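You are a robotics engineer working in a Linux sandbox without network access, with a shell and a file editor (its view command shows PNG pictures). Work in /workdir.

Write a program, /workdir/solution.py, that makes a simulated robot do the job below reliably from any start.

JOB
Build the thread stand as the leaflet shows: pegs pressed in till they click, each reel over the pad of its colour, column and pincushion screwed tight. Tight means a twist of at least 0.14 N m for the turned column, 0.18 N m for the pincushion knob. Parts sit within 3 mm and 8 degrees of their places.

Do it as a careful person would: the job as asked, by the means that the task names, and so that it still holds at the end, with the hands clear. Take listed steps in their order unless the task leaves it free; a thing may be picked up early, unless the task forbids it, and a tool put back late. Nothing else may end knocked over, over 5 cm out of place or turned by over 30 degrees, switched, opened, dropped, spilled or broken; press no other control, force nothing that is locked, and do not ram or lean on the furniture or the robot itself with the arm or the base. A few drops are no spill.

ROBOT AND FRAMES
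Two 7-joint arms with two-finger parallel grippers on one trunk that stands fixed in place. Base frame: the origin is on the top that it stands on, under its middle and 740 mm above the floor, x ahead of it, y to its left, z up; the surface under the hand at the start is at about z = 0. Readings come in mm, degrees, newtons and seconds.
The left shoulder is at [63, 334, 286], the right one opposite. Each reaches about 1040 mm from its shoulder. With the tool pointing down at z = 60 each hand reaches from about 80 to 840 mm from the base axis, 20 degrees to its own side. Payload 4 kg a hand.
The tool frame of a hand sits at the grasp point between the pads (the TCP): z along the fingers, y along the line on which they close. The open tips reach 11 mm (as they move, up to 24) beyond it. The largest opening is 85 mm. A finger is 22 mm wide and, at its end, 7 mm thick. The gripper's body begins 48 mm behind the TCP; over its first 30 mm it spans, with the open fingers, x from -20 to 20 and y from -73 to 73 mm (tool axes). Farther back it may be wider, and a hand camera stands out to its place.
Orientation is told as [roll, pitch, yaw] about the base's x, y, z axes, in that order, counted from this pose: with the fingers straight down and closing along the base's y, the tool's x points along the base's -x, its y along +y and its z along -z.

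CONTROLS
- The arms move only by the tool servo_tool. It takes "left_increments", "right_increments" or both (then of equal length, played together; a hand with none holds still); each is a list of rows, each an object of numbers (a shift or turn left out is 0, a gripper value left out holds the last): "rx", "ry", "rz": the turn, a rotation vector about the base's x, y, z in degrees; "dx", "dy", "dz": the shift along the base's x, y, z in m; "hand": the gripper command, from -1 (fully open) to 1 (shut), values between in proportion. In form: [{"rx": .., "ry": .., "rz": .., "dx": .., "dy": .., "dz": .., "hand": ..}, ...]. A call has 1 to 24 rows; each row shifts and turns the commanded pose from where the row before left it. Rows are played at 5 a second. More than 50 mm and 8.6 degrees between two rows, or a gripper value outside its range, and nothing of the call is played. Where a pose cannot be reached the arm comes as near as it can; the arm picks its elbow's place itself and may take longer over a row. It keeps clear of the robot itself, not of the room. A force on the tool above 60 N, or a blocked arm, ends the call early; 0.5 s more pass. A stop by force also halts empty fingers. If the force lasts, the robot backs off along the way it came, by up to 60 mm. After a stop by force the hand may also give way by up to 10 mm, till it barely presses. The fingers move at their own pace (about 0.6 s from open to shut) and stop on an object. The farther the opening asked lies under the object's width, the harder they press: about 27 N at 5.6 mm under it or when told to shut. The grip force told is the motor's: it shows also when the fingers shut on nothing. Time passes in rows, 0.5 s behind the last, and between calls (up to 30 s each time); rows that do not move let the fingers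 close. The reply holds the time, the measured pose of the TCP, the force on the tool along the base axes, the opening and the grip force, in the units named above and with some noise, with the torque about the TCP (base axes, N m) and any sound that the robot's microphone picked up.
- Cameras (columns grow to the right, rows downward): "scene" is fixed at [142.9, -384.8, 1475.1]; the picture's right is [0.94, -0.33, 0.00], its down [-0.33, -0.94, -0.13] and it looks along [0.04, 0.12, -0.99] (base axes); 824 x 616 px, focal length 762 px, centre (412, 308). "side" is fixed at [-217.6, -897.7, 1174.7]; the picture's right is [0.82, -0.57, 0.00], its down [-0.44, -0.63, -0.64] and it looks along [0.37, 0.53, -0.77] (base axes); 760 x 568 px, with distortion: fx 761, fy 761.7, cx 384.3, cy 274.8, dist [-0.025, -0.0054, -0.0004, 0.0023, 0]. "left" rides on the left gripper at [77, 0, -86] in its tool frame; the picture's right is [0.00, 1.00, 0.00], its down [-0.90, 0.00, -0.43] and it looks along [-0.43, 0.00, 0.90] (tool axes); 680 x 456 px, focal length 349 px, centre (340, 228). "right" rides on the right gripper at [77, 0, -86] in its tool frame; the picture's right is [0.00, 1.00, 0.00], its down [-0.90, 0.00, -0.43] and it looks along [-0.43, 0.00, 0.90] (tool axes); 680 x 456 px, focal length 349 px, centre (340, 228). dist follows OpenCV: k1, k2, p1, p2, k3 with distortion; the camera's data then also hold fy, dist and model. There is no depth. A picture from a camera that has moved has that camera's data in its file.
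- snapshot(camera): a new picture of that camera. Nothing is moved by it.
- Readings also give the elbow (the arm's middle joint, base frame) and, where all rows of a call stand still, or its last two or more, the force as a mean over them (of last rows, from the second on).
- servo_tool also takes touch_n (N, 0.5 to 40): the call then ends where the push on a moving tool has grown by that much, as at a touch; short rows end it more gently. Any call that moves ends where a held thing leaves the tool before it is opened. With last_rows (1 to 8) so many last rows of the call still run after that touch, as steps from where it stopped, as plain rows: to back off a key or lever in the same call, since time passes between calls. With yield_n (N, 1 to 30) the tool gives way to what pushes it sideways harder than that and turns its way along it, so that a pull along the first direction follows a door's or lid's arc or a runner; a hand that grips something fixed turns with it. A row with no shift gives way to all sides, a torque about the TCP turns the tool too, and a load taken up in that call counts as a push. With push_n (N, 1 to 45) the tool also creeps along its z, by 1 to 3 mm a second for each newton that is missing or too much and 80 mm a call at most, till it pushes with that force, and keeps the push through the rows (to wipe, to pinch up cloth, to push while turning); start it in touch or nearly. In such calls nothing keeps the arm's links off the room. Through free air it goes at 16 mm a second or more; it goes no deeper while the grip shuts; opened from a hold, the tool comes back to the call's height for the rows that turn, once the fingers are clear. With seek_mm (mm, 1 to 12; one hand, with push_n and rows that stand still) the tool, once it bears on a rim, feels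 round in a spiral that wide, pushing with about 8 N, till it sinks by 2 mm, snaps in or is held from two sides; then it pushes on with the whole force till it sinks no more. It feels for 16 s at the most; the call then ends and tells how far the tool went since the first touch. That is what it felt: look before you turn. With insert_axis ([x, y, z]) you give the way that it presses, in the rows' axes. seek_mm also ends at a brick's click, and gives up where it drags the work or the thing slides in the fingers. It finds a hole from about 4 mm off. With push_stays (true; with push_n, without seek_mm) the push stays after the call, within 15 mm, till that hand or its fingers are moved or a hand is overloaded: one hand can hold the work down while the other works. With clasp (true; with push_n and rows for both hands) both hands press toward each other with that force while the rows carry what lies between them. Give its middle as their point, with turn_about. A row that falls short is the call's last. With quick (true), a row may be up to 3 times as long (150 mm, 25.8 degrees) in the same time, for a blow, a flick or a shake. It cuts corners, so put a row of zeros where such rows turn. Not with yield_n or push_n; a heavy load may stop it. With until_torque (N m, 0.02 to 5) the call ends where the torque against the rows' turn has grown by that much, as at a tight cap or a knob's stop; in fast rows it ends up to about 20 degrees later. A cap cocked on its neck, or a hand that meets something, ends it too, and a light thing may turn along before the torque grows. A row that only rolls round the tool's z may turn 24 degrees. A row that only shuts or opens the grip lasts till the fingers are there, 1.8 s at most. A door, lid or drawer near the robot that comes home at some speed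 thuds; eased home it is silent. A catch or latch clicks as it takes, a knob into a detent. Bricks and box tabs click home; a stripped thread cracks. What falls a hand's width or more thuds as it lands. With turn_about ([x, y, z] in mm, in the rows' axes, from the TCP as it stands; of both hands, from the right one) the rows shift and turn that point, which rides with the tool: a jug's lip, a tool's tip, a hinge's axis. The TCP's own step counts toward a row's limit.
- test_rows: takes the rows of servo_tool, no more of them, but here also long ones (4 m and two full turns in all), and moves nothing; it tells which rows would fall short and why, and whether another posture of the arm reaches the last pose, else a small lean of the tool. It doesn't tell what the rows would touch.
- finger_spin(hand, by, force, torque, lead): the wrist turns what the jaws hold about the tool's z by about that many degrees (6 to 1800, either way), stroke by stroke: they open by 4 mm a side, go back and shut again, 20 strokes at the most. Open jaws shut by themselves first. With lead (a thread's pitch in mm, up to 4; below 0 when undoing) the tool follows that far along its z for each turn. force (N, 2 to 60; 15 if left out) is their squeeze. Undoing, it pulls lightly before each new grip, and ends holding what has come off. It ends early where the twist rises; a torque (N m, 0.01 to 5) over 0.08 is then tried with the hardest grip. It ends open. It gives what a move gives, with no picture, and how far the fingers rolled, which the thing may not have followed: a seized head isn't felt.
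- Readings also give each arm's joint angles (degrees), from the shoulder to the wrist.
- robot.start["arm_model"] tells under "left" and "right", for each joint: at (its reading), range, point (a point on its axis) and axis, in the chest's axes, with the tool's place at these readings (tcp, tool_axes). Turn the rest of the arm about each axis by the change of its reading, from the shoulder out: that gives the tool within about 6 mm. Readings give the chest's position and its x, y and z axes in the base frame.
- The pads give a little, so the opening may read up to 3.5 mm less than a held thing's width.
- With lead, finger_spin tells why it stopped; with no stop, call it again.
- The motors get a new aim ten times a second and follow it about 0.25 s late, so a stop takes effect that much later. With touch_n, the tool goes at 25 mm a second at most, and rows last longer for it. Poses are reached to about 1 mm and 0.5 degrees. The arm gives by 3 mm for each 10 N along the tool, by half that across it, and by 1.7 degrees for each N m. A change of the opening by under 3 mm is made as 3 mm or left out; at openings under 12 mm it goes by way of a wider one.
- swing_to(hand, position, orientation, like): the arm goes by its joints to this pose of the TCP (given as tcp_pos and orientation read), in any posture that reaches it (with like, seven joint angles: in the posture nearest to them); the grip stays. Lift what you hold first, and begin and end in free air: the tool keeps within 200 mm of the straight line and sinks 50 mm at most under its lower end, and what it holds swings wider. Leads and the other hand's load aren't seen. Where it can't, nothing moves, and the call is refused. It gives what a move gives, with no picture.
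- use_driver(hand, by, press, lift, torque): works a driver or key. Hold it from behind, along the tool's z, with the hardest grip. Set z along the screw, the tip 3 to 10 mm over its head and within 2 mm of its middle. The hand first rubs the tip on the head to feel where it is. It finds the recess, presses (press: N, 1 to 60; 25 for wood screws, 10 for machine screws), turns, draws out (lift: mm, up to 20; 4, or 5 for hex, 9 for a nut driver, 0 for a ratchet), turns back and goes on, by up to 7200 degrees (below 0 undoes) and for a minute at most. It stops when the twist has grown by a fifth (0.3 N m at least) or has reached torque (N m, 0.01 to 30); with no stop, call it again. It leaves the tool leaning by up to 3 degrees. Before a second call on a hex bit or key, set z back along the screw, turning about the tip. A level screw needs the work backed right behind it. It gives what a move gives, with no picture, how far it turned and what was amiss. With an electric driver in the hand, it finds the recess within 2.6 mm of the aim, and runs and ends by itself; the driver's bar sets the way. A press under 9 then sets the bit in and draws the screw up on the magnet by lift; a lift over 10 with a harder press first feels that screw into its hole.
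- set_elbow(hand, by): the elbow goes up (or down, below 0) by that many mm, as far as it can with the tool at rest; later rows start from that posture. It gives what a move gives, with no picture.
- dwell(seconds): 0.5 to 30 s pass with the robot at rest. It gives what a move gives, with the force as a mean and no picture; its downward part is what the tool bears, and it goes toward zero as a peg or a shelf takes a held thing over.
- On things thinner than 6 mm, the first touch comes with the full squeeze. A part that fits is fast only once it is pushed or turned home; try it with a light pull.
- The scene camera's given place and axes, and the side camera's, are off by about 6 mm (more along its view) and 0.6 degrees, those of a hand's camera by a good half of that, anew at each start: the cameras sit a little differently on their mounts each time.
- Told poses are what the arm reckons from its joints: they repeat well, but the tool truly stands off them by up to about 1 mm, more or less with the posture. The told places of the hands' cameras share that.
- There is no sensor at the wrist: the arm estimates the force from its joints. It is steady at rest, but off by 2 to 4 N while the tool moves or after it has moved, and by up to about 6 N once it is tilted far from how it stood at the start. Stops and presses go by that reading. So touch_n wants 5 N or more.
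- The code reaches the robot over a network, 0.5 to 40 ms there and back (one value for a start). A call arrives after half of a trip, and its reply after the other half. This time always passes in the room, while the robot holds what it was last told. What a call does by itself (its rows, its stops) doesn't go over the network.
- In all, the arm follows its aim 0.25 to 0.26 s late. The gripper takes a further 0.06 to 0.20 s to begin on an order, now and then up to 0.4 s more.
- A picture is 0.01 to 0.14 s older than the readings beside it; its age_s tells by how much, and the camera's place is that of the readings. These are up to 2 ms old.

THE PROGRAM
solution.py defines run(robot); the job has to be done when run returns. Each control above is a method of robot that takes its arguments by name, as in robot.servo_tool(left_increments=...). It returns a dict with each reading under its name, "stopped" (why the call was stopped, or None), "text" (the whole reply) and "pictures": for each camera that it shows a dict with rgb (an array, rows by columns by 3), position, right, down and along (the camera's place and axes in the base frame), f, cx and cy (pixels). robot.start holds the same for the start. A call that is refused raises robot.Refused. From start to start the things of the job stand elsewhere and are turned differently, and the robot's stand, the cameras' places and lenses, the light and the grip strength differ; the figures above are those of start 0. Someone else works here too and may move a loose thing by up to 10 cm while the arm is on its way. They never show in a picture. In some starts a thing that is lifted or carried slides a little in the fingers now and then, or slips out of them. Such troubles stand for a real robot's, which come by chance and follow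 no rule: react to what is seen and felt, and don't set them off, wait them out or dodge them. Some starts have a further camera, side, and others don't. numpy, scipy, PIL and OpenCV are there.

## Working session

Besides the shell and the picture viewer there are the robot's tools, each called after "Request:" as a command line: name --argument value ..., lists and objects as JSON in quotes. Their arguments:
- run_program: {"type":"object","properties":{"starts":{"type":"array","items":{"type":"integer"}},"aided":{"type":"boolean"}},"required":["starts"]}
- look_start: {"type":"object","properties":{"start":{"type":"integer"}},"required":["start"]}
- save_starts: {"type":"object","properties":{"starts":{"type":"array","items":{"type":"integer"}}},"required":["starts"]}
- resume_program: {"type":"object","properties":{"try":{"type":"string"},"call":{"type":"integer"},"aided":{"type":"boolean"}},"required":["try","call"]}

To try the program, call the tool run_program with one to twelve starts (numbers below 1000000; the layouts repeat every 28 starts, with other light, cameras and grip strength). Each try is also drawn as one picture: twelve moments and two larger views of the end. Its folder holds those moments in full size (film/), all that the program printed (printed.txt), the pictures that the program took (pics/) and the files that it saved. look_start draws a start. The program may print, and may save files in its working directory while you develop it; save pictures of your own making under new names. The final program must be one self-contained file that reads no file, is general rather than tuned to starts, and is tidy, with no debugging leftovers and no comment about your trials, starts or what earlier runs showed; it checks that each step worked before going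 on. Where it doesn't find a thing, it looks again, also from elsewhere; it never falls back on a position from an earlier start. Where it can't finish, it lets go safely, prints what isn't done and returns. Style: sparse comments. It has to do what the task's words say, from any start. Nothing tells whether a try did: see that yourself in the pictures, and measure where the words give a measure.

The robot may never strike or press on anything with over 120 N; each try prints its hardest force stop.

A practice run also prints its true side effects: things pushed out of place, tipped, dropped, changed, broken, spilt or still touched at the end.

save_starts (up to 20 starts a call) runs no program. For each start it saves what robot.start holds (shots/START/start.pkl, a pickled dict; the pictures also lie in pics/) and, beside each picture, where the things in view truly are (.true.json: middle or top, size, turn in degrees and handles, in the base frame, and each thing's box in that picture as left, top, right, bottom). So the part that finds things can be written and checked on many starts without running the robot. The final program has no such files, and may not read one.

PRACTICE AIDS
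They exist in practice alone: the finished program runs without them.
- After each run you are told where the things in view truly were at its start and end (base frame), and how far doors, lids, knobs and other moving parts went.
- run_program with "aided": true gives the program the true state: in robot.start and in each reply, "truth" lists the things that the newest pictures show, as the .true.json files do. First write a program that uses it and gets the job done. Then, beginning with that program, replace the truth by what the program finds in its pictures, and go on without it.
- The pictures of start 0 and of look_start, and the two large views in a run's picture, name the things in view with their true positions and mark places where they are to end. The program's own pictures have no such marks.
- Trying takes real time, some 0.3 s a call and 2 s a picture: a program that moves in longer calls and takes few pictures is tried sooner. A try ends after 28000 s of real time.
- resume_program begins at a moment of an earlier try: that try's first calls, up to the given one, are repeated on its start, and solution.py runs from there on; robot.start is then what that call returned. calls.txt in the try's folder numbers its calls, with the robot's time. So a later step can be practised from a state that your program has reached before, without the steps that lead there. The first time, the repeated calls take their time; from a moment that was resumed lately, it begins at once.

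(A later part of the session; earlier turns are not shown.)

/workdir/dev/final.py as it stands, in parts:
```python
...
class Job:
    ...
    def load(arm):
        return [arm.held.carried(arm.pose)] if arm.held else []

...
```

```bash
cd /workdir && sed -n 285,545p solution.py
```

```text
# ---------------------------------------------------------------- arms

UPPER_ARM, FOREARM, WRIST = 420.8, 314.3, 309.5
JAW_SPAN = 85.0


def tip_reach(opening):
    """How far the fingertips lie beyond the TCP."""
    return np.sqrt(57.0 ** 2 - (opening / 2 - 5.5) ** 2) - 33.0


def hand_boxes(opening, closing_to=None):
    """Low and high corners, in tool axes with y mirrored, of the room that fingers, body and camera take."""
    closing_to = opening if closing_to is None else closing_to
    inner, outer, tip, back = closing_to / 2, opening / 2, tip_reach(closing_to), tip_reach(opening)
    boxes = np.array([[-11, inner, back - 18, 11, outer + 8, tip],
                      [-12, inner, back - 40, 12, outer + 16, back - 18],
                      [-20, inner, -50, 20, outer + 31, back - 40],
                      [-20, 0, -78, 20, max(outer + 31, 60), -48],
                      [-44, 0, -130, 44, 62, -78],
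                      [-47, 0, -350, 47, 47, -130],
                      [30, 0, -122, 105, 25, -66],
                      [30, 0, -205, 85, 50, -140]], float)
    return boxes[:, :3], boxes[:, 3:]


def box_corners(box):
    low, high = np.asarray(box)[..., None, :]
    return low + np.array(list(itertools.product((0, 1), repeat=3))) * (high - low)


def box_distance(points, boxes):
    """Distance of points in tool axes to each box."""
    q = np.concatenate([points[:, :1], np.abs(points[:, 1:2]), points[:, 2:]], 1)[:, None]
    return np.linalg.norm(np.maximum(np.maximum(boxes[0] - q, q - boxes[1]), 0), axis=2)


def upright(point, turn):
    """The pose with the fingers straight down and the camera toward the given heading."""
    return np.array(point, float), about(UP, float(turn)) @ DOWNWARD


def tube(a, b, radius, step=18.0):
    a, b = np.array(a, float), np.array(b, float)
    ring = flat(np.linspace(0, 360, int(6.3 * radius / step), endpoint=False)) @ frame(unit(b - a)).T * radius
    line = np.linspace(a, b, int(np.linalg.norm(b - a) / step) + 2)
    return (line[:, None] + ring).reshape(-1, 3)


def trunk(arms, snug=False):
    """The robot's fixed parts, as convex clouds: with some room to spare, or snug and without their plinths."""
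    plate = np.mgrid[-110:76:15.4, -30:31:15, 85:131:15].reshape(3, -1).T
    low, radii, step = (PLINTH.height, [PLINTH.radius + 0.5] * 3, 7.0) if snug else (0.0, (52, 52, 48), 18.0)
    tops = [arm.shoulder + UP * 50 for arm in arms] + [UP * 85]
    posts = [tube([*top[:2], low], top, radius, step) for top, radius in zip(tops, radii)]
    return posts + [plate, tube([0, 0, 130], [-150, 0, 800], 24)]


class Link:
    """The robot's calls, with its newest readings and whether a click has been heard."""

    def __init__(self, robot):
        self.robot, self.now, self.clicked = robot, dict(robot.start), False

    def call(self, name, **arguments):
        reply = getattr(self.robot, name)(**arguments)
        self.now.update(reply)
        self.clicked |= any(line.startswith('heard') and ('snap' in line or 'click' in line) for line in reply['text'].splitlines())
        return reply


class Arm:
    def __init__(self, link, name):
        self.link, self.name = link, name
        self.side = 1 if name == 'left' else -1
        chest = np.array(link.now['chest position'])
        self.shoulder = np.append(link.now['arm_model'][name]['point'][0][:2], 0) + chest
        self.posts = self.shoulder * [[1, 1, 0], [1, -1, 0], [0, 0, 0]]
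        self.aim = self.pose
        self.opening = self.read('width')
        self.held, self.parked = None, False
        self.dead_ends = []

    def read(self, what):
        return np.array(self.link.now[f'{self.name}_{what}'], float)

    @property
    def pose(self):
        return self.read('tcp_pos'), Rotation.from_euler('xyz', self.read('orientation'), degrees=True).as_matrix() @ LEVEL

    def posture(self, p, R):
        """Joint angles with the elbow straight up, and where the elbow and wrist then lie."""
        wrist = p - WRIST * R[..., 2]
        w = wrist - self.shoulder
        r, d = np.hypot(w[..., 0], w[..., 1]), np.linalg.norm(w, axis=-1)
        bend = 180 - np.degrees(np.arccos(np.clip((UPPER_ARM ** 2 + FOREARM ** 2 - d ** 2) / (2 * UPPER_ARM * FOREARM), -1, 1)))
        lean = np.degrees(np.arctan2(r, w[..., 2]) - np.arccos(np.clip((UPPER_ARM ** 2 + d ** 2 - FOREARM ** 2) / (2 * UPPER_ARM * d), -1, 1)))
        turn = about(UP, heading(w))
        M = np.swapaxes(turn @ about(SIDEWAYS, lean + bend), -1, -2) @ R
        q5, q7 = heading(M[..., 2]), wrap(np.degrees(np.arctan2(M[..., 2, 1], -M[..., 2, 0])) - 180)
        q6 = np.degrees(np.arccos(np.clip(M[..., 2, 2], -1, 1)))
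        s = self.side
        joints = np.stack([-s * heading(w), lean, 0 * lean, bend, s * q5, q6, s * q7], -1)
        return joints, self.shoulder + UPPER_ARM * (turn @ about(SIDEWAYS, lean))[..., 2], wrist

    def body(self, pose=None):
        """Upper arm, forearm, wrist and hand as convex clouds, at a pose or as they are now."""
        p, R = pose or self.pose
        _, elbow, wrist = self.posture(p, R)
        elbow = elbow if pose else self.read('elbow')
        hand = np.mgrid[-45:106:15, -60:61:15, -205:25:19].reshape(3, -1).T
        hand = hand[(hand[:, 0] < 25) | (hand[:, 2] < -65)]
        return [tube(self.shoulder, elbow, 55), tube(elbow, wrist, 55), tube(wrist, p - 130 * R[:, 2], 50), p + hand @ R.T]

    def strain(self, p, R):
        """A cost that grows toward the joints' limits and is infinite beyond them."""
        q, _, wrist = self.posture(p, R)
        slack = np.stack([140 - abs(q[..., 0]), q[..., 1] + 25, 143 - q[..., 3], q[..., 3] - 23, 110 - abs(q[..., 4]),
                          q[..., 5] - 10, 113 - q[..., 5], 165 - abs(q[..., 6]), gap(wrist, self.shoulder) / 4 - 25], -1)
        scale = np.array([20, 10, 5, 10, 30, 8, 8, 25, 10])
        return np.where(slack.min(-1) > 0, np.exp(-np.maximum(slack, 0) / scale).sum(-1), np.inf)

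    def by_post(self, point):
        """From 0, away from the posts of the arms and the mast, to 1 right beside one."""
        return np.clip((100 - gap(point, self.posts).min()) / 10, 0, 1)

    def way(self, pose):
        """The direction from which the open fingers come: from above along their faces, beside a post along their length."""
        R, share = pose[1], self.by_post(pose[0])
        return unit((1 - share) * unit(UP - R[:, 1] * R[2, 1]) - share * R[:, 2])

    def polar(self, pose):
        """The wrist's distance and heading from the shoulder, the TCP's height, the tool's two tilts and its roll."""
        p, R = pose
        w = p - WRIST * R[:, 2] - self.shoulder
        local = about(UP, -heading(w)) @ R
        tilt = align(-UP, local[:, 2])
        return np.array([np.hypot(*w[:2]), heading(w), p[2], *rotvec(tilt)[:2], heading((tilt.T @ local)[:, 0])])

    def from_polar(self, v):
        R = about(UP, v[1]) @ Rotation.from_rotvec([v[3], v[4], 0], degrees=True).as_matrix() @ about(UP, v[5]) @ DOWNWARD
        p = self.shoulder + v[0] * flat(v[1]) + WRIST * R[:, 2]
        return np.array([p[0], p[1], v[2]]), R

    def arc(self, a, b):
        """Poses from a to b along which the wrist goes round the shoulder and no joint winds up."""
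        def between(t):
            v = start + (end - start) * t
            half = np.radians(np.clip(end[1] - start[1], -140, 140)) / 2
            v[0] = max(v[0] * np.cos(half) / np.cos((2 * t - 1) * half), min(v[0], 280))
            return self.from_polar(v)

        start, end = self.polar(a), self.polar(b)
        fine = [between(t) for t in np.linspace(0, 1, 13)]
        steps = [max(np.linalg.norm(q[0] - p[0]) / 42, np.linalg.norm(rotvec(q[1] @ p[1].T)) / 7.5, 1e-6) for p, q in zip(fine, fine[1:])]
        count = np.cumsum([0] + steps)
        marks = np.linspace(0, count[-1], int(np.ceil(count[-1])) + 1)[1:]
        return [between(t) for t in np.interp(marks, count, np.linspace(0, 1, 13))]

    @staticmethod
    def line(a, b, step=45.0, turn=8.0):
        shift, spin = b[0] - a[0], rotvec(b[1] @ a[1].T)
        n = int(np.ceil(max(np.linalg.norm(shift) / step, np.linalg.norm(spin) / turn, 1e-6)))
        return [(a[0] + shift * k / n, Rotation.from_rotvec(spin * k / n, degrees=True).as_matrix() @ a[1]) for k in range(1, n + 1)]

    def rows(self, poses):
        return [dict(zip(('dx', 'dy', 'dz', 'rx', 'ry', 'rz'), map(float, [*(b[0] - a[0]) / 1000, *rotvec(b[1] @ a[1].T)])))
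                for a, b in zip([self.aim] + poses, poses)]

    def can_follow(self, poses):
        keys = [poses[i] for i in np.unique(np.linspace(0, len(poses) - 1, 24).round().astype(int))]
        try:
            return 'fall short' not in self.link.call('test_rows', **{self.name + '_increments': self.rows(keys)})['text']
        except self.link.robot.Refused:
            return False

    def follow(self, poses, opening=None, **options):
        """Plays the poses; returns why it stopped early, or None."""
        self.parked = False
        poses = [pose for a, b in zip([self.aim] + poses, poses) for pose in self.line(a, b, 49.0, 8.4)]
        for i in range(0, len(poses), 24):
            rows = self.rows(poses[i:i + 24])
            if opening is not None:
                self.opening = opening
                rows[0]['hand'] = float(np.clip(1 - 2 * opening / JAW_SPAN, -1, 1))
            stopped = self.link.call('servo_tool', **{self.name + '_increments': rows}, **options)['stopped']
            self.aim = self.pose if stopped or 'push_n' in options else poses[i:i + 24][-1]
            if stopped:
                return stopped
        return None

    def travel(self, poses, opening=None):
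        """Goes through free air and comes to rest; on a long way it halts now and then to keep the elbow up."""
        if len(poses) > 24:
            for i in range(0, len(poses), 8):
                self.travel(poses[i:i + 8], opening)
                if np.linalg.norm(self.read('elbow') - self.posture(*self.aim)[1]) > 80:
                    self.link.call('set_elbow', hand=self.name, by=200)
            return
        stopped = self.follow(poses + poses[-1:], opening)
        if stopped:
            raise Stopped(f'the {self.name} arm {stopped.split(";")[0]}')
        miss = np.linalg.norm(self.pose[0] - poses[-1][0])
        if miss > 2.5 or np.linalg.norm(rotvec(self.pose[1] @ poses[-1][1].T)) > 1.5:
            self.aim = self.pose
            if miss > 25 or self.follow(self.line(self.aim, poses[-1]) + poses[-1:]) or np.linalg.norm(self.pose[0] - poses[-1][0]) > 4:
                self.aim = self.pose
                raise Trouble(f'the {self.name} arm fell short')

    def shifted(self, by):
        return self.aim[0] + by, self.aim[1]

    def settle(self, pose, point, within=0.3):
        """Trims the aim until a point fixed in the tool is measured to lie where it would at the pose."""
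        for _ in range(3):
            p, R = self.pose
            miss = pose[0] + pose[1] @ point - p - R @ point
            if np.linalg.norm(miss * [1, 1, 0.4]) < within:
                return
            self.follow([self.shifted(np.clip(miss, -6, 6))])

    def jaws(self, opening):
        self.follow([self.aim], opening)
        for _ in range(2):
            if abs(self.read('width') - opening) < 2.5 or (opening == 0 and self.read('grasp_force') > 12):
                break
            self.follow([self.aim] * 2)
        return float(self.read('width'))

    @staticmethod
    def grips(shape, width):
        return shape.width - (6 if shape is KNOB else 4) < width < shape.width + 3

    def spin(self, **arguments):
        reply = self.link.call('finger_spin', hand=self.name, **arguments)
        self.aim, self.opening = self.pose, float(self.read('width'))
        return reply

    def swing(self, pose):
        """Takes the pose with the elbow up, whatever the posture was."""
        self.link.call('swing_to', hand=self.name, position=pose[0].tolist(), like=self.posture(*pose)[0].tolist(),
                       orientation=Rotation.from_matrix(pose[1] @ LEVEL).as_euler('xyz', degrees=True).tolist())
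        self.aim = pose if np.linalg.norm(self.pose[0] - pose[0]) < 2.5 else self.pose

    def unwind(self):
        """Rolls the hand back from the end of its range."""
        p, R = self.aim
        roll = self.read('joint angles')[6]
        if abs(roll) > 120:
            self.follow([(p, R @ about(UP, -self.side * roll * share)) for share in (0.35, 0.7, 0.7)])

    def straighten(self):
        """Brings the elbow back up, since it drifts as the arm moves."""
        drift = abs(self.read('joint angles') - self.posture(*self.aim)[0]).max()
        if drift > 30 and self.aim[0][2] > 215 and not self.held:
            with contextlib.suppress(self.link.robot.Refused):
                return self.swing(self.aim)
        if 30 < drift < 85:
            self.link.call('set_elbow', hand=self.name, by=200)
```

View /workdir/runs/054_start452/film.png

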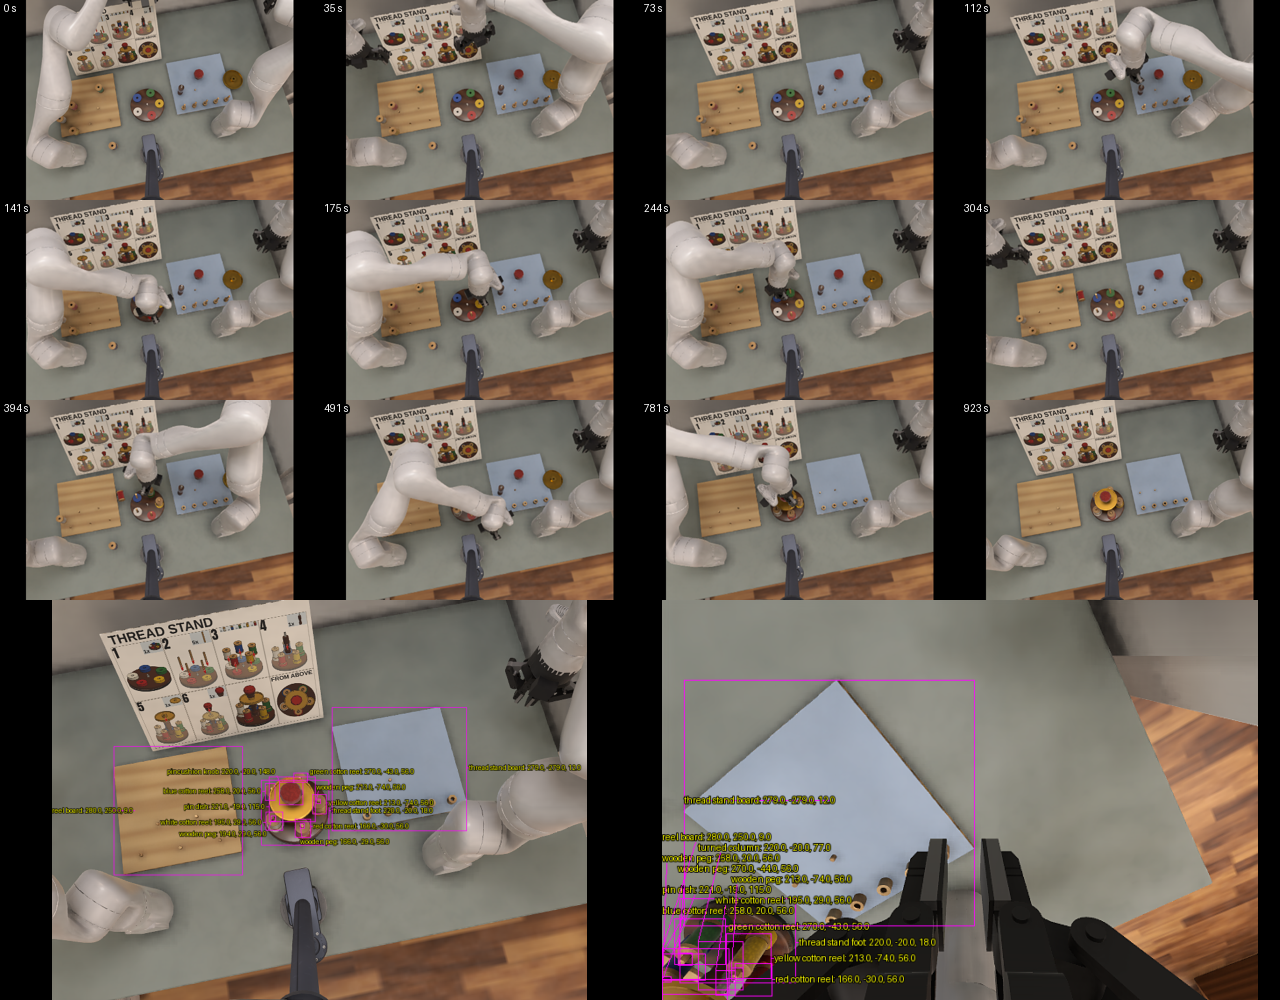

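```bash
cd /workdir && python - <<'E'
import cv2,json,numpy as np
d='runs/054_start452/pics/'
ims=[]
for n in ['336_left','342_left','345_left','353_left','362_left','371_left']:
    im=cv2.imread(d+n+'.png'); j=json.load(open(d+n+'.json'))
    print(n,{k:(np.round(v,2).tolist() if not isinstance(v,str) else v) for k,v in j.items() if k in('position','along','right')})
    cv2.putText(im,n,(5,25),0,0.8,(0,255,255),2); ims.append(cv2.resize(im,(510,342)))
d='runs/055_start464/pics/'
for n in ['412_right','424_right','438_right']:
    im=cv2.imread(d+n+'.png'); cv2.putText(im,'464 '+n,(5,25),0,0.8,(0,255,255),2); ims.append(cv2.resize(im,(510,342)))
cv2.imwrite('my/b452.png',np.vstack([np.hstack(ims[i:i+3]) for i in (0,3,6)]))
E
```

```text
336_left {'position': [295.2, 0.5, 211.4], 'right': [-0.26, -0.97, -0.0], 'along': [-0.69, 0.19, -0.7]}
342_left {'position': [294.8, 1.2, 200.8], 'right': [-0.26, -0.97, -0.0], 'along': [-0.69, 0.19, -0.7]}
345_left {'position': [411.0, 102.1, 135.2], 'right': [0.07, -1.0, -0.0], 'along': [-0.83, -0.06, -0.56]}
353_left {'position': [48.1, -128.0, 192.8], 'right': [0.5, -0.86, -0.0], 'along': [0.48, 0.28, -0.83]}
362_left {'position': [114.5, -174.7, 194.5], 'right': [-0.96, -0.26, -0.0], 'along': [-0.11, 0.41, -0.9]}
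371_left {'position': [185.6, -104.2, 245.1], 'right': [-0.97, -0.26, -0.0], 'along': [-0.11, 0.41, -0.9]}
```

View /workdir/my/b452.png

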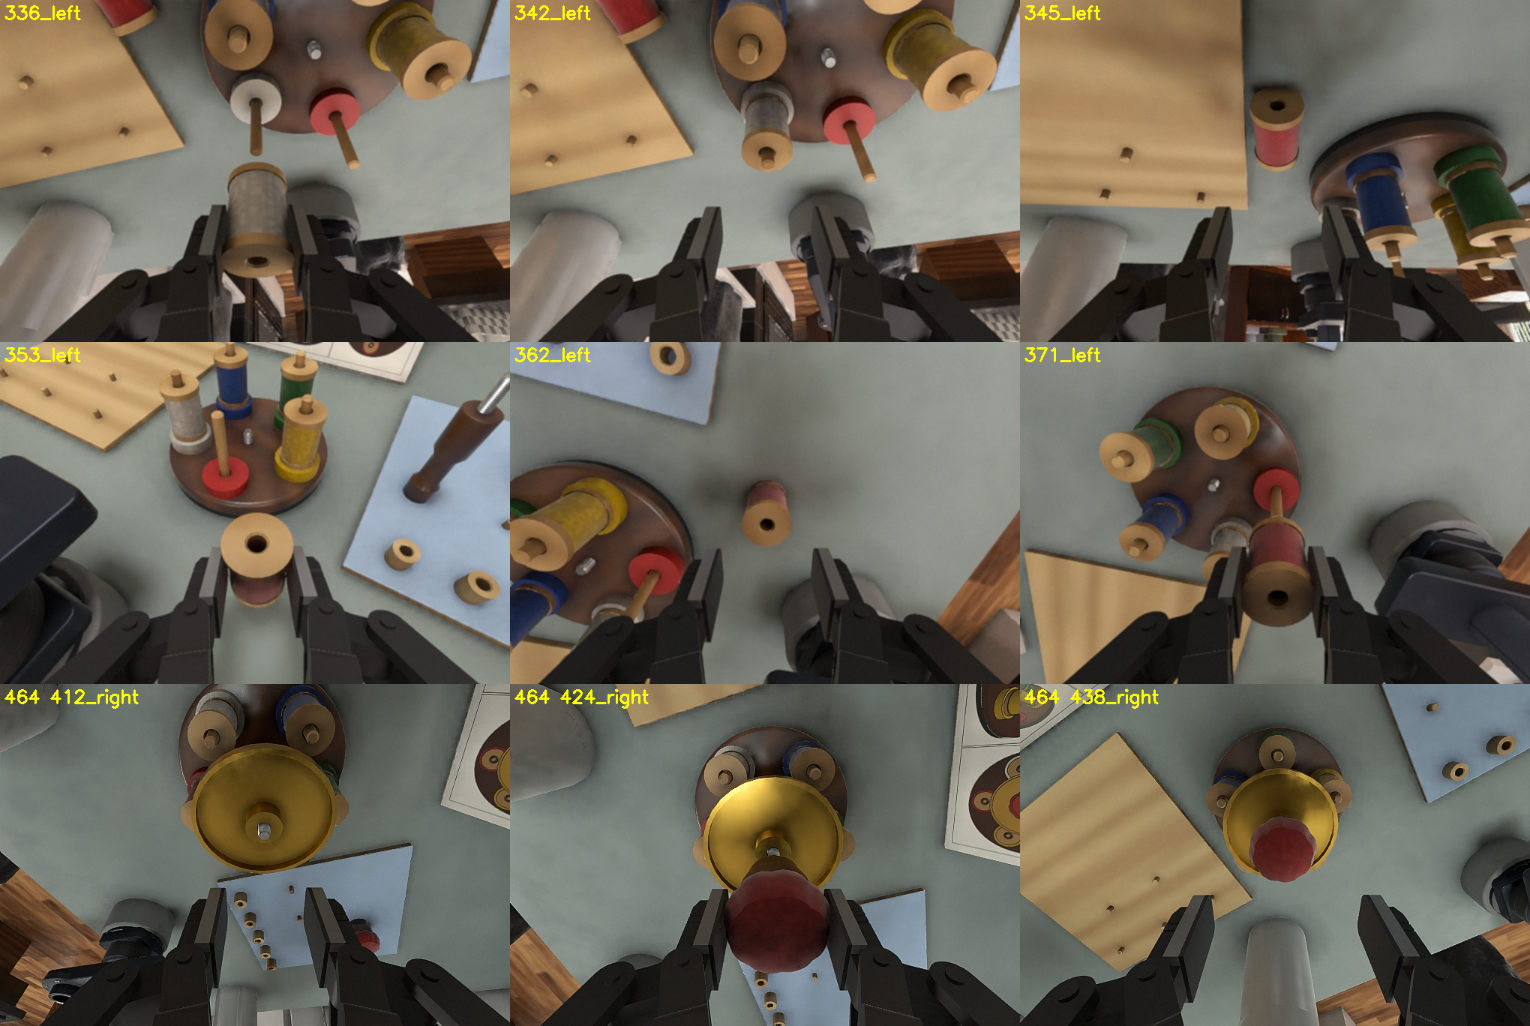

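```bash
cd /workdir && sed -n 1621,1816p solution.py
```

```text
    # ------------------------------------------------------------ picking up

    def free_spots(self, thing, most=12):
        """Free places on the table, spread out, the nearest to the thing first."""
        spots = self.scene.ground.spots()
        for other in self.scene.things(thing):
            spots = spots[gap(spots, other.middle) > other.shape.radius + 70]
        chosen = []
        for spot in spots[np.argsort(gap(spots, thing.middle))]:
            if all(gap(spot, other) > 70 for other in chosen) and (gap(spot, self.arms[0].posts) > (210, 210, 130)).all():
                chosen.append(spot)
        return chosen[:most]

    def resting_places(self, thing, spots, drop=3.0):
        """The thing upright on each spot, and lying just over it in each direction."""
        stood = [thing.at(spot, UP) for spot in spots if thing.shape is not PEG]
        laid = [lying(thing.name, thing.shape, turn) for turn in np.arange(0, 360, 45.0) if thing.shape.lies]
        return stood, [part.at(part.base + spot + UP * drop) for spot in spots for part in laid]

    def plans(self, step, thing):
        """Grasps with their targets: None for the stand, else a place from which the part can be taken better."""
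        rooms = [self.room(arm, thing) for arm in self.arms]
        shape = thing.shape

        def leans(thing):
            return (30, 45, 60) if thing.tilt > 50 and shape.lies else shape.leans

        def grasps(thing):
            return [room.side_grasps(thing, leans(thing), shape.seats[:1]) for room in rooms]

        def transfers(grasps, thing, targets):
            found = [(cost + 0.5 * grasp.arm.parked, grasp, target)
                     for room, free in zip(rooms, grasps) for cost, grasp, target in room.transfers(free, thing, targets)]
            return [entry[1:] for entry in sorted(found, key=lambda entry: entry[0])]

        def direct(grasps, thing):
            found = [] if step.twist and thing.tilt > 50 else transfers(grasps, thing, [step.on(self.scene.foot, step.rest)])
            return [(grasp, None) for grasp, _ in found]

        usual = grasps(thing)
        yield from direct(usual, thing)
        stood, laid = self.resting_places(thing, self.free_spots(thing))
        stood = [place for place in stood if direct(grasps(place), place)]
        yield from transfers(usual, thing, stood)
        snug = [self.room(arm, thing, snug=True) for arm in self.arms]
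        if thing.tilt > 50:
            tight = [room.side_grasps(thing, TIGHT_LEANS, shape.seats, SKEWS) + room.end_grasps(thing) for room in snug]
        else:
            tight = [room.side_grasps(thing, shape.leans, shape.seats, (0, 7.5)) for room in snug]
        yield from transfers(tight, thing, stood) + direct(tight, thing)
        for place in laid if any(tight) else []:
            settled = place.settled()
            then = grasps(settled)
            if direct(then, settled) or transfers(then, settled, stood):
                yield from transfers(tight, thing, [place])

    def clearings(self, thing, stuck):
        """Grasps with targets that take a standing part away from one that cannot be reached."""
        stood, _ = self.resting_places(thing, [spot for spot in self.free_spots(thing, 16) if gap(spot, stuck.middle) > 170])
        for room in (self.room(arm, thing) for arm in self.arms):
            grasps = room.side_grasps(thing, thing.shape.leans, thing.shape.seats[:1])
            yield from (entry[1:] for entry in room.transfers(grasps, thing, stood))

    def options(self, step):
        """Parts with grasps and targets: the step's own, then those that stand in their way."""
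        scene = self.scene
        parts = [part for part in scene.loose if part[0].name == step.name]
        for part in sorted(parts, key=lambda part: (not scene.on_foot(part[0]), part[0].tilt > 50, gap(part[0].base, scene.foot.base))):
            yield from ((part, *plan) for plan in self.plans(step, part[0]))
        for stuck, *_ in parts:
            for part in sorted(scene.loose, key=lambda part: gap(part[0].middle, stuck.middle)):
                if part not in parts and part[0].tilt < 20 and gap(part[0].middle, stuck.middle) < 130:
                    yield from ((part, *plan) for plan in self.clearings(part[0], stuck))
        self.lost = True
        self.forget_dead_ends()
        raise Trouble(f'the {step.name} is ' + ('out of reach' if parts else 'not to be seen'))

    def forget_dead_ends(self):
        for arm in self.arms:
            arm.dead_ends.clear()

    def fetch(self, step):
        """Picks up the step's part in a way that lets it be fitted."""
        for _ in range(6):
            arm, target = self.pick_up(step)
            if target is None:
                return arm
            arm.dead_ends.append((arm.held, target))
            if not self.put_down(arm, target):
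                self.put_aside(arm)
        raise Trouble(f'the {step.name} does not come to lie so that it can be fitted')

    def pick_up(self, step):
        for part, grasp, target in self.options(step):
            key = step, grasp.arm.name, grasp.flip, grasp.seat, grasp.spin, grasp.lean, grasp.skew, tuple(part[0].middle // 30)
            if key in self.failed_grasps:
                continue
            arm, pose = grasp.arm, grasp.pose(part[0], self.scene.ground)
            if arm.by_post(pose[0]) and abs(arm.opening - grasp.gape) > 3:
                # The arm judges its room beside the robot by the present opening.
                arm.jaws(grasp.gape)
            if self.go(arm, (pose[0] + arm.way(pose) * rise(part[0]), pose[1]), grasp.gape, [pose]):
                self.last_seen = [part[0].middle]
                self.close_in(grasp, part)
                self.failed_grasps.add(key)
                self.take(grasp, part)
                self.failed_grasps.remove(key)
                return arm, target

    def close_in(self, grasp, part):
        """Looks at the part from just above its grasp, until the hand stands right."""
        arm, scene = grasp.arm, self.scene
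        for _ in range(3):
            view, near = self.look(arm), [thing for thing in scene.near(part[0]) if thing not in part and thing.shape is not SOCKET]
            things, support = best_refit(part, view, near)
            if support < (0.6 if part[0].shape is PEG else 0.5) or likeness(things[:1], [view], scene.ground, near + things[1:])[0] < 0:
                self.lost = True
                raise Trouble(f'the {part[0].name} is not where it was')
            part[:] = [scene.ground.bearing(things[0])] + things[1:]
            pose = grasp.pose(part[0], scene.ground)
            hover = pose[0] + arm.way(pose) * rise(part[0]), pose[1]
            near_enough = np.linalg.norm(hover[0] - arm.aim[0]) < 4 and np.linalg.norm(rotvec(hover[1] @ arm.aim[1].T)) < 3
            arm.travel(arm.line(arm.aim, hover))
            if near_enough:
                return

    def take(self, grasp, part):
        arm, thing, scene = grasp.arm, part[0], self.scene
        pose, hover = grasp.pose(thing, scene.ground), arm.aim
        self.lost = True
        if arm.follow(arm.line(arm.aim, pose), touch_n=TOUCH) and np.linalg.norm(arm.pose[0] - pose[0]) > 3:
            raise Trouble(f'the fingers met something on the way to the {thing.name}')
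        arm.settle(pose, np.zeros(3), 0.5)
        if grasp.shape is PEG and thing.tilt > 50 and arm.follow(arm.line(arm.aim, arm.shifted(-UP * 3), step=0.5), touch_n=5.0):
            arm.follow([arm.shifted(UP * 0.8)])
        if not arm.grips(grasp.shape, arm.jaws(0.0)):
            raise Trouble(f'the fingers did not get hold of the {thing.name}')
        arm.held = grasp.hold(thing, arm.pose)
        scene.loose.remove(part)
        scene.sockets += part[1:]
        arm.travel(arm.line(arm.aim, arm.shifted(hover[0] - pose[0]), step=25.0))
        self.lost = False
        self.check_hold(arm)

    def check_hold(self, arm):
        if not arm.grips(arm.held.shape, arm.read('width')):
            name, arm.held, self.lost = arm.held.name, None, True
            raise Trouble(f'the {name} slipped out of the fingers')

    # ------------------------------------------------------------ putting down

    def carry(self, arm, target, clearance):
        """Brings the held part over the target; returns the hand's spin about it."""
        for _, spin, pose in self.room(arm).placings(arm.held, target):
            if self.go(arm, (pose[0] + UP * clearance, pose[1]), onward=[pose]):
                self.check_hold(arm)
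                return spin
        return None

    def let_go(self, arm):
        shape, arm.held = arm.held.shape, None
        arm.jaws(Grasp.opening(shape))
        arm.aim = arm.pose

    def withdraw(self, arm, height=70.0):
        arm.travel(arm.line(arm.aim, arm.shifted(arm.way(arm.aim) * height), step=25.0))

    def put_down(self, arm, target):
        """Sets the held part on a free place of the table, if there is a way there."""
        spin = self.carry(arm, target, 45.0)
        if spin is None:
            return False
        if arm.held.shape is arm.held.shape.plain:
            held, support = fit_held(arm.held, self.look(arm))
            arm.held = held if support > 0.5 else arm.held
        pose = set_down(arm.held, target, spin)
        arm.travel(arm.line(arm.aim, (pose[0] + UP * 15, pose[1])))
        arm.follow(arm.line(arm.aim, (pose[0] - UP * 18, pose[1]), step=3.0), touch_n=5.0)
        self.check_hold(arm)
        self.let_go(arm)
        self.scene.loose.append([target.settled()])
        self.withdraw(arm)
        return True

    def put_aside(self, arm):
        """Gets rid of the held part: on a free place if there is a way to one, else on what lies below it."""
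        thing = self.load(arm)[0]
        thing.shape = thing.shape.plain
        for drop in (3.0, 9.0, 18.0):
            if any(self.put_down(arm, place) for place in sum(self.resting_places(thing, self.free_spots(thing), drop), [])):
                return
        arm.follow(arm.line(arm.aim, arm.shifted(-UP * thing.cloud()[:, 2].min()), step=5.0), touch_n=5.0)
        self.let_go(arm)
        self.lost = True
        self.withdraw(arm)
```

```bash
cd /workdir && cmp solution.py keep/solution_053.py && cat > solution.py <<'E'
def run(robot):
    print(robot.start['stopped'])
    print(robot.start['text'])
    print(robot.dwell(seconds=1)['text'])
    robot.snapshot(camera='scene')
    robot.snapshot(camera='left')
    try:
        robot.snapshot(camera='side')
    except robot.Refused:
        pass
E
```

```text
(no output)
```

Request:
resume_program --try "054_start452" --call 316

```text
start 452: the program ran to its end; ended at 477 s after 4 calls; force stops 0; side effects: st red is still touched; picture: runs/056_start452/film.png
truly, at the start (base frame, mm): thread stand foot middle [220.0, -20.0, 18.0], turned -80.0 degrees; red cotton reel middle [277.0, 312.0, 31.0], turned 158.0 degrees; yellow cotton reel middle [161.0, 318.0, 31.0], turned -161.0 degrees; green cotton reel middle [336.0, 183.0, 31.0], turned -154.0 degrees; blue cotton reel middle [66.0, 160.0, 23.0], turned 40.0 degrees; white cotton reel middle [225.0, 369.0, 31.0], turned 37.0 degrees; pin dish middle [265.0, -439.0, 13.0], turned 142.0 degrees; wooden peg middle [175.0, -180.0, 42.0], turned -90.0 degrees; wooden peg middle [175.0, -230.0, 42.0], turned -90.0 degrees; wooden peg middle [175.0, -280.0, 42.0], turned -90.0 degrees; wooden peg middle [175.0, -330.0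, 42.0], turned -90.0 degrees; wooden peg middle [175.0, -380.0, 42.0], turned -90.0 degrees; turned column middle [250.0, -180.0, 63.0], turned -90.0 degrees; pincushion knob middle [313.0, -280.0, 33.0], turned 94.0 degrees; thread stand leaflet middle [531.0, 81.0, 133.0], turned -89.0 degrees; thread stand board middle [280.0, -280.0, 12.0], turned -90.0 degrees
truly, at the end (base frame, mm): thread stand foot middle [220.0, -20.0, 18.0], turned -80.0 degrees; red cotton reel middle [95.0, -100.0, 23.0], turned 161.0 degrees; yellow cotton reel middle [214.0, -74.0, 56.0], turned -146.0 degrees; green cotton reel middle [270.0, -43.0, 56.0], turned -157.0 degrees; blue cotton reel middle [258.0, 20.0, 56.0], turned 21.0 degrees; white cotton reel middle [195.0, 29.0, 56.0], turned 22.0 degrees; pin dish middle [265.0, -439.0, 13.0], turned 142.0 degrees; wooden peg middle [166.0, -30.0, 56.0], turned -104.0 degrees; wooden peg middle [213.0, -74.0, 56.0], turned -88.0 degrees; wooden peg middle [270.0, -44.0, 56.0], turned -161.0 degrees; wooden peg middle [258.0, 20.0, 56.0], turned -134.0 degrees; wooden peg middle [194.0, 29.0, 56.0], turned -161.0 degrees; turned column middle [249.0, -180.0, 63.0], turned -90.0 degrees; pincushion knob middle [312.0, -280.0, 33.0], turned 94.0 degrees; thread stand board middle [279.0, -280.0, 12.0], turned -90.0 degrees; reel board middle [280.0, 250.0, 9.0], turned -90.0 degrees
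stopped in row 7 (left hand): the force on the tool changed by as much as was asked; the commanded pose now lies on the row's line, as far along as the tool got
time_s: 475.6
left_tcp_pos: [78.7, -110.0, 36.3]
left_orientation: [-0.2, 59.5, -150.1]
left_ft_force: [-0.6, 0.1, 3.6]
left_torque: [-0.29, 0.17, 0.18]
left_width: 31.3
left_grasp_force: 34.7
left_joint angles: [102.4, 72.5, -17.0, 65.7, 45.3, 101.0, -161.9]
left_elbow: [-20.1, -63.0, 414.0]
right_tcp_pos: [290.2, -489.4, 270.1]
right_orientation: [0.1, 0.0, 145.0]
right_ft_force: [-1.3, 0.0, -1.3]
right_torque: [-0.02, -0.06, 0.08]
right_width: 13.6
right_grasp_force: 0.0
right_joint angles: [-16.5, -1.6, 18.0, 115.3, 0.6, 66.2, -0.7]
right_elbow: [48.9, -333.2, 706.1]
left joints allow a turn about the tool's z of: [350.0, 0.0]
chest position: [0.1, 0.0, 286.0]
chest axes: [[1.0, 0.0, 0.0], [0.0, 1.0, 0.0], [0.0, 0.0, 1.0]]
stopped in row 7 (left hand): the force on the tool changed by as much as was asked; the commanded pose now lies on the row's line, as far along as the tool got
time_s: 477.1
left_tcp_pos: [78.8, -110.0, 36.3]
left_orientation: [-0.2, 59.5, -150.1]
left_ft_force: [-0.5, 0.0, 3.3]
left_mean force: [-0.57, 0.03, 3.49]
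left_torque: [-0.31, 0.18, 0.16]
left_width: 31.3
left_grasp_force: 34.8
left_joint angles: [102.3, 72.5, -17.0, 65.7, 45.3, 101.0, -161.9]
left_elbow: [-20.1, -63.0, 414.0]
right_tcp_pos: [290.2, -489.4, 270.1]
right_orientation: [0.1, 0.0, 145.0]
right_ft_force: [-1.3, 0.1, -1.4]
right_mean force: [-1.34, 0.0, -1.43]
right_torque: [-0.04, -0.05, 0.08]
right_width: 13.6
right_grasp_force: 0.0
right_joint angles: [-16.5, -1.6, 18.0, 115.3, 0.6, 66.2, -0.7]
right_elbow: [48.9, -333.2, 706.1]
chest position: [0.1, 0.0, 286.0]
chest axes: [[1.0, 0.0, 0.0], [0.0, 1.0, 0.0], [0.0, 0.0, 1.0]]
```

```bash
cd /workdir && cp keep/solution_053.py solution.py && cmp solution.py runs/055_start467/solution.py && echo restored; d=runs/$(ls -t runs | head -1); echo $d; cat $d/printed.txt; ls $d/pics | tail
```

```text
restored
runs/056_start452
stopped in row 7 (left hand): the force on the tool changed by as much as was asked; the commanded pose now lies on the row's line, as far along as the tool got
time_s: 475.6
left_tcp_pos: [78.7, -110.0, 36.3]
left_orientation: [-0.2, 59.5, -150.1]
left_ft_force: [-0.6, 0.1, 3.6]
left_torque: [-0.29, 0.17, 0.18]
left_width: 31.3
left_grasp_force: 34.7
left_joint angles: [102.4, 72.5, -17.0, 65.7, 45.3, 101.0, -161.9]
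left_elbow: [-20.1, -63.0, 414.0]
right_tcp_pos: [290.2, -489.4, 270.1]
right_orientation: [0.1, 0.0, 145.0]
right_ft_force: [-1.3, 0.0, -1.3]
right_torque: [-0.02, -0.06, 0.08]
right_width: 13.6
right_grasp_force: 0.0
right_joint angles: [-16.5, -1.6, 18.0, 115.3, 0.6, 66.2, -0.7]
right_elbow: [48.9, -333.2, 706.1]
left joints allow a turn about the tool's z of: [350.0, 0.0]
chest position: [0.1, 0.0, 286.0]
chest axes: [[1.0, 0.0, 0.0], [0.0, 1.0, 0.0], [0.0, 0.0, 1.0]]
stopped in row 7 (left hand): the force on the tool changed by as much as was asked; the commanded pose now lies on the row's line, as far along as the tool got
time_s: 477.1
left_tcp_pos: [78.8, -110.0, 36.3]
left_orientation: [-0.2, 59.5, -150.1]
left_ft_force: [-0.5, 0.0, 3.3]
left_mean force: [-0.57, 0.03, 3.49]
left_torque: [-0.31, 0.18, 0.16]
left_width: 31.3
left_grasp_force: 34.8
left_joint angles: [102.3, 72.5, -17.0, 65.7, 45.3, 101.0, -161.9]
left_elbow: [-20.1, -63.0, 414.0]
right_tcp_pos: [290.2, -489.4, 270.1]
right_orientation: [0.1, 0.0, 145.0]
right_ft_force: [-1.3, 0.1, -1.4]
right_mean force: [-1.34, 0.0, -1.43]
right_torque: [-0.04, -0.05, 0.08]
right_width: 13.6
right_grasp_force: 0.0
right_joint angles: [-16.5, -1.6, 18.0, 115.3, 0.6, 66.2, -0.7]
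right_elbow: [48.9, -333.2, 706.1]
chest position: [0.1, 0.0, 286.0]
chest axes: [[1.0, 0.0, 0.0], [0.0, 1.0, 0.0], [0.0, 0.0, 1.0]]
358_scene.json
358_scene.png
359_left.json
359_left.png
360_side.json
360_side.png
```

```bash
cd /workdir && cmp solution.py keep/solution_053.py && cp runs/056_start452/solution.py solution.py && cat solution.py
```

```text
def run(robot):
    print(robot.start['stopped'])
    print(robot.start['text'])
    print(robot.dwell(seconds=1)['text'])
    robot.snapshot(camera='scene')
    robot.snapshot(camera='left')
    try:
        robot.snapshot(camera='side')
    except robot.Refused:
        pass
```

Request:
resume_program --try "054_start452" --call 319

```text
start 452: the program ran to its end; ended at 481 s after 4 calls; force stops 0; side effects: none; picture: runs/057_start452/film.png
truly, at the start (base frame, mm): thread stand foot middle [220.0, -20.0, 18.0], turned -80.0 degrees; red cotton reel middle [277.0, 312.0, 31.0], turned 158.0 degrees; yellow cotton reel middle [161.0, 318.0, 31.0], turned -161.0 degrees; green cotton reel middle [336.0, 183.0, 31.0], turned -154.0 degrees; blue cotton reel middle [66.0, 160.0, 23.0], turned 40.0 degrees; white cotton reel middle [225.0, 369.0, 31.0], turned 37.0 degrees; pin dish middle [265.0, -439.0, 13.0], turned 142.0 degrees; wooden peg middle [175.0, -180.0, 42.0], turned -90.0 degrees; wooden peg middle [175.0, -230.0, 42.0], turned -90.0 degrees; wooden peg middle [175.0, -280.0, 42.0], turned -90.0 degrees; wooden peg middle [175.0, -330.0, 42.0], turned -90.0 degrees; wooden peg middle [175.0, -380.0, 42.0], turned -90.0 degrees; turned column middle [250.0, -180.0, 63.0], turned -90.0 degrees; pincushion knob middle [313.0, -280.0, 33.0], turned 94.0 degrees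; thread stand leaflet middle [531.0, 81.0, 133.0], turned -89.0 degrees; thread stand board middle [280.0, -280.0, 12.0], turned -90.0 degrees
truly, at the end (base frame, mm): thread stand foot middle [220.0, -20.0, 18.0], turned -80.0 degrees; red cotton reel middle [95.0, -100.0, 23.0], turned 161.0 degrees; yellow cotton reel middle [214.0, -74.0, 56.0], turned -146.0 degrees; green cotton reel middle [270.0, -43.0, 56.0], turned -157.0 degrees; blue cotton reel middle [258.0, 20.0, 56.0], turned 21.0 degrees; white cotton reel middle [195.0, 29.0, 56.0], turned 22.0 degrees; pin dish middle [265.0, -439.0, 13.0], turned 142.0 degrees; wooden peg middle [166.0, -30.0, 56.0], turned -104.0 degrees; wooden peg middle [213.0, -74.0, 56.0], turned -88.0 degrees; wooden peg middle [270.0, -44.0, 56.0], turned -161.0 degrees; wooden peg middle [258.0, 20.0, 56.0], turned -134.0 degrees; wooden peg middle [194.0, 29.0, 56.0], turned -161.0 degrees; turned column middle [249.0, -180.0, 63.0], turned -90.0 degrees; pincushion knob middle [312.0, -280.0, 33.0], turned 94.0 degrees; thread stand board middle [279.0, -280.0, 12.0], turned -90.0 degrees; reel board middle [280.0, 250.0, 9.0], turned -90.0 degrees
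None
time_s: 479.3
left_tcp_pos: [78.9, -109.5, 182.1]
left_orientation: [0.1, 59.3, -149.9]
left_ft_force: [0.7, -1.4, 2.2]
left_torque: [-0.16, 0.22, 0.33]
left_width: 45.2
left_grasp_force: 0.0
left_joint angles: [101.3, 58.4, -19.1, 67.3, 44.8, 111.4, -155.2]
left_elbow: [-4.1, -21.0, 508.0]
right_tcp_pos: [290.2, -489.4, 270.1]
right_orientation: [0.1, 0.0, 145.0]
right_ft_force: [-1.4, 0.0, -1.4]
right_torque: [-0.03, -0.06, 0.08]
right_width: 13.6
right_grasp_force: 0.0
right_joint angles: [-16.5, -1.6, 18.0, 115.3, 0.6, 66.2, -0.7]
right_elbow: [48.9, -333.2, 706.1]
left joints allow a turn about the tool's z of: [330.0, 0.0]
chest position: [0.1, 0.0, 286.0]
chest axes: [[1.0, 0.0, 0.0], [0.0, 1.0, 0.0], [0.0, 0.0, 1.0]]
stops so far: 1
time_s: 480.9
left_tcp_pos: [78.9, -109.4, 181.8]
left_orientation: [0.1, 59.4, -149.9]
left_ft_force: [0.6, -1.4, 2.1]
left_mean force: [0.64, -1.33, 2.04]
left_torque: [-0.16, 0.21, 0.33]
left_width: 45.2
left_grasp_force: 0.0
left_joint angles: [101.3, 58.4, -19.1, 67.3, 44.8, 111.4, -155.2]
left_elbow: [-5.1, -22.0, 508.0]
right_tcp_pos: [290.2, -489.4, 270.1]
right_orientation: [0.1, 0.0, 145.0]
right_ft_force: [-1.4, 0.1, -1.3]
right_mean force: [-1.36, -0.02, -1.39]
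right_torque: [-0.03, -0.07, 0.08]
right_width: 13.6
right_grasp_force: 0.1
right_joint angles: [-16.5, -1.6, 18.0, 115.3, 0.6, 66.2, -0.7]
right_elbow: [48.9, -333.2, 706.1]
chest position: [0.1, 0.0, 286.0]
chest axes: [[1.0, 0.0, 0.0], [0.0, 1.0, 0.0], [0.0, 0.0, 1.0]]
stops so far: 1
```

```bash
cd /workdir && cp keep/solution_053.py solution.py && cmp solution.py runs/055_start467/solution.py && echo restored; d=runs/$(ls -t runs | head -1); echo $d; ls $d/pics | tail -6; python - <<E
import cv2,glob,numpy as np
fs=sorted(glob.glob('$d/pics/*.png'))[-3:]
ims=[cv2.imread(f) for f in fs]
cv2.imwrite('my/b452b.png',np.hstack([cv2.resize(i,(int(i.shape[1]*500/i.shape[0]),500)) for i in ims]))
E
```

```text
restored
runs/057_start452
362_scene.json
362_scene.png
363_left.json
363_left.png
364_side.json
364_side.png
```

View /workdir/my/b452b.png

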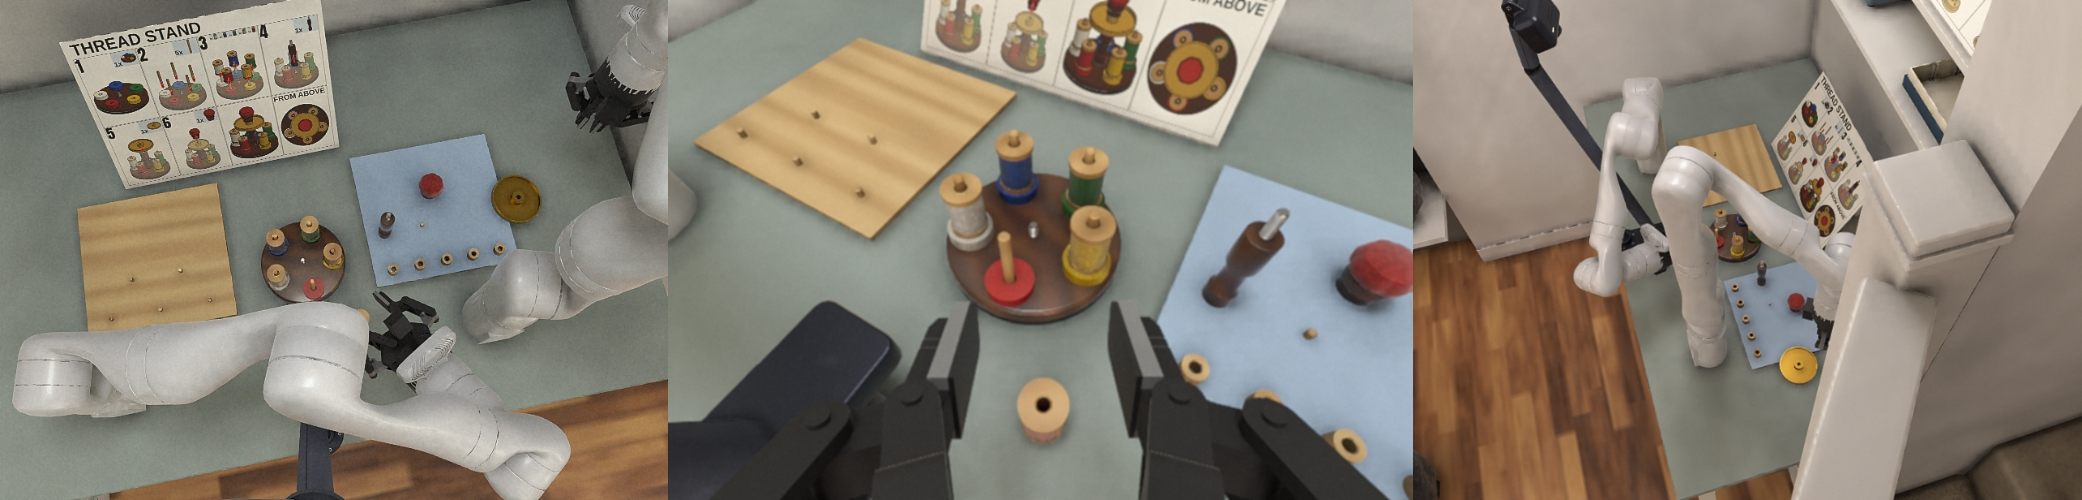

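```bash
cd /workdir && cmp solution.py keep/solution_053.py && cp runs/056_start452/solution.py solution.py && echo probe
```

```text
probe
```

Request:
resume_program --try "054_start452" --call 318

```text
start 452: the program ran to its end; ended at 479 s after 4 calls; force stops 0; side effects: none; picture: runs/058_start452/film.png
truly, at the start (base frame, mm): thread stand foot middle [220.0, -20.0, 18.0], turned -80.0 degrees; red cotton reel middle [277.0, 312.0, 31.0], turned 158.0 degrees; yellow cotton reel middle [161.0, 318.0, 31.0], turned -161.0 degrees; green cotton reel middle [336.0, 183.0, 31.0], turned -154.0 degrees; blue cotton reel middle [66.0, 160.0, 23.0], turned 40.0 degrees; white cotton reel middle [225.0, 369.0, 31.0], turned 37.0 degrees; pin dish middle [265.0, -439.0, 13.0], turned 142.0 degrees; wooden peg middle [175.0, -180.0, 42.0], turned -90.0 degrees; wooden peg middle [175.0, -230.0, 42.0], turned -90.0 degrees; wooden peg middle [175.0, -280.0, 42.0], turned -90.0 degrees; wooden peg middle [175.0, -330.0, 42.0], turned -90.0 degrees; wooden peg middle [175.0, -380.0, 42.0], turned -90.0 degrees; turned column middle [250.0, -180.0, 63.0], turned -90.0 degrees; pincushion knob middle [313.0, -280.0, 33.0], turned 94.0 degrees; thread stand leaflet middle [531.0, 81.0, 133.0], turned -89.0 degrees; thread stand board middle [280.0, -280.0, 12.0], turned -90.0 degrees
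truly, at the end (base frame, mm): thread stand foot middle [220.0, -20.0, 18.0], turned -80.0 degrees; red cotton reel middle [95.0, -100.0, 23.0], turned 161.0 degrees; yellow cotton reel middle [214.0, -74.0, 56.0], turned -146.0 degrees; green cotton reel middle [270.0, -43.0, 56.0], turned -157.0 degrees; blue cotton reel middle [258.0, 20.0, 56.0], turned 21.0 degrees; white cotton reel middle [195.0, 29.0, 56.0], turned 22.0 degrees; pin dish middle [265.0, -439.0, 13.0], turned 142.0 degrees; wooden peg middle [166.0, -30.0, 56.0], turned -104.0 degrees; wooden peg middle [213.0, -74.0, 56.0], turned -88.0 degrees; wooden peg middle [270.0, -44.0, 56.0], turned -161.0 degrees; wooden peg middle [258.0, 20.0, 56.0], turned -134.0 degrees; wooden peg middle [194.0, 29.0, 56.0], turned -161.0 degrees; turned column middle [249.0, -180.0, 63.0], turned -90.0 degrees; pincushion knob middle [312.0, -280.0, 33.0], turned 94.0 degrees; thread stand board middle [279.0, -280.0, 12.0], turned -90.0 degrees; reel board middle [280.0, 250.0, 9.0], turned -90.0 degrees
stopped in row 3 (left hand): the arm was blocked (arm near the robot's body); the commanded pose is now the measured one
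time_s: 477.6
left_tcp_pos: [78.6, -110.5, 73.2]
left_orientation: [0.3, 59.3, -149.7]
left_ft_force: [0.3, -0.3, 1.8]
left_torque: [-0.24, 0.08, 0.34]
left_width: 45.2
left_grasp_force: 0.0
left_joint angles: [102.6, 68.3, -16.4, 67.2, 44.4, 102.6, -160.4]
left_elbow: [-19.1, -52.0, 443.0]
right_tcp_pos: [290.2, -489.4, 270.1]
right_orientation: [0.1, 0.0, 145.0]
right_ft_force: [-1.3, 0.0, -1.5]
right_torque: [-0.03, -0.06, 0.09]
right_width: 13.6
right_grasp_force: 0.0
right_joint angles: [-16.5, -1.6, 18.0, 115.3, 0.6, 66.2, -0.7]
right_elbow: [48.9, -333.2, 706.1]
left joints allow a turn about the tool's z of: [340.0, 0.0]
chest position: [0.1, 0.0, 286.0]
chest axes: [[1.0, 0.0, 0.0], [0.0, 1.0, 0.0], [0.0, 0.0, 1.0]]
stops so far: 1
stopped in row 3 (left hand): the arm was blocked (arm near the robot's body); the commanded pose is now the measured one
time_s: 479.1
left_tcp_pos: [78.6, -109.8, 71.9]
left_orientation: [0.1, 59.4, -149.9]
left_ft_force: [0.5, -0.8, 2.3]
left_mean force: [0.53, -0.83, 2.24]
left_torque: [-0.38, 0.17, 0.31]
left_width: 45.2
left_grasp_force: 0.0
left_joint angles: [102.5, 68.5, -16.5, 67.2, 44.4, 102.6, -160.4]
left_elbow: [-18.9, -53.1, 442.0]
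right_tcp_pos: [290.2, -489.4, 270.1]
right_orientation: [0.1, 0.0, 145.0]
right_ft_force: [-1.3, 0.0, -1.4]
right_mean force: [-1.36, 0.04, -1.41]
right_torque: [-0.03, -0.05, 0.08]
right_width: 13.6
right_grasp_force: 0.0
right_joint angles: [-16.5, -1.6, 18.0, 115.3, 0.6, 66.2, -0.7]
right_elbow: [48.9, -333.2, 706.1]
chest position: [0.1, 0.0, 286.0]
chest axes: [[1.0, 0.0, 0.0], [0.0, 1.0, 0.0], [0.0, 0.0, 1.0]]
stops so far: 1
```

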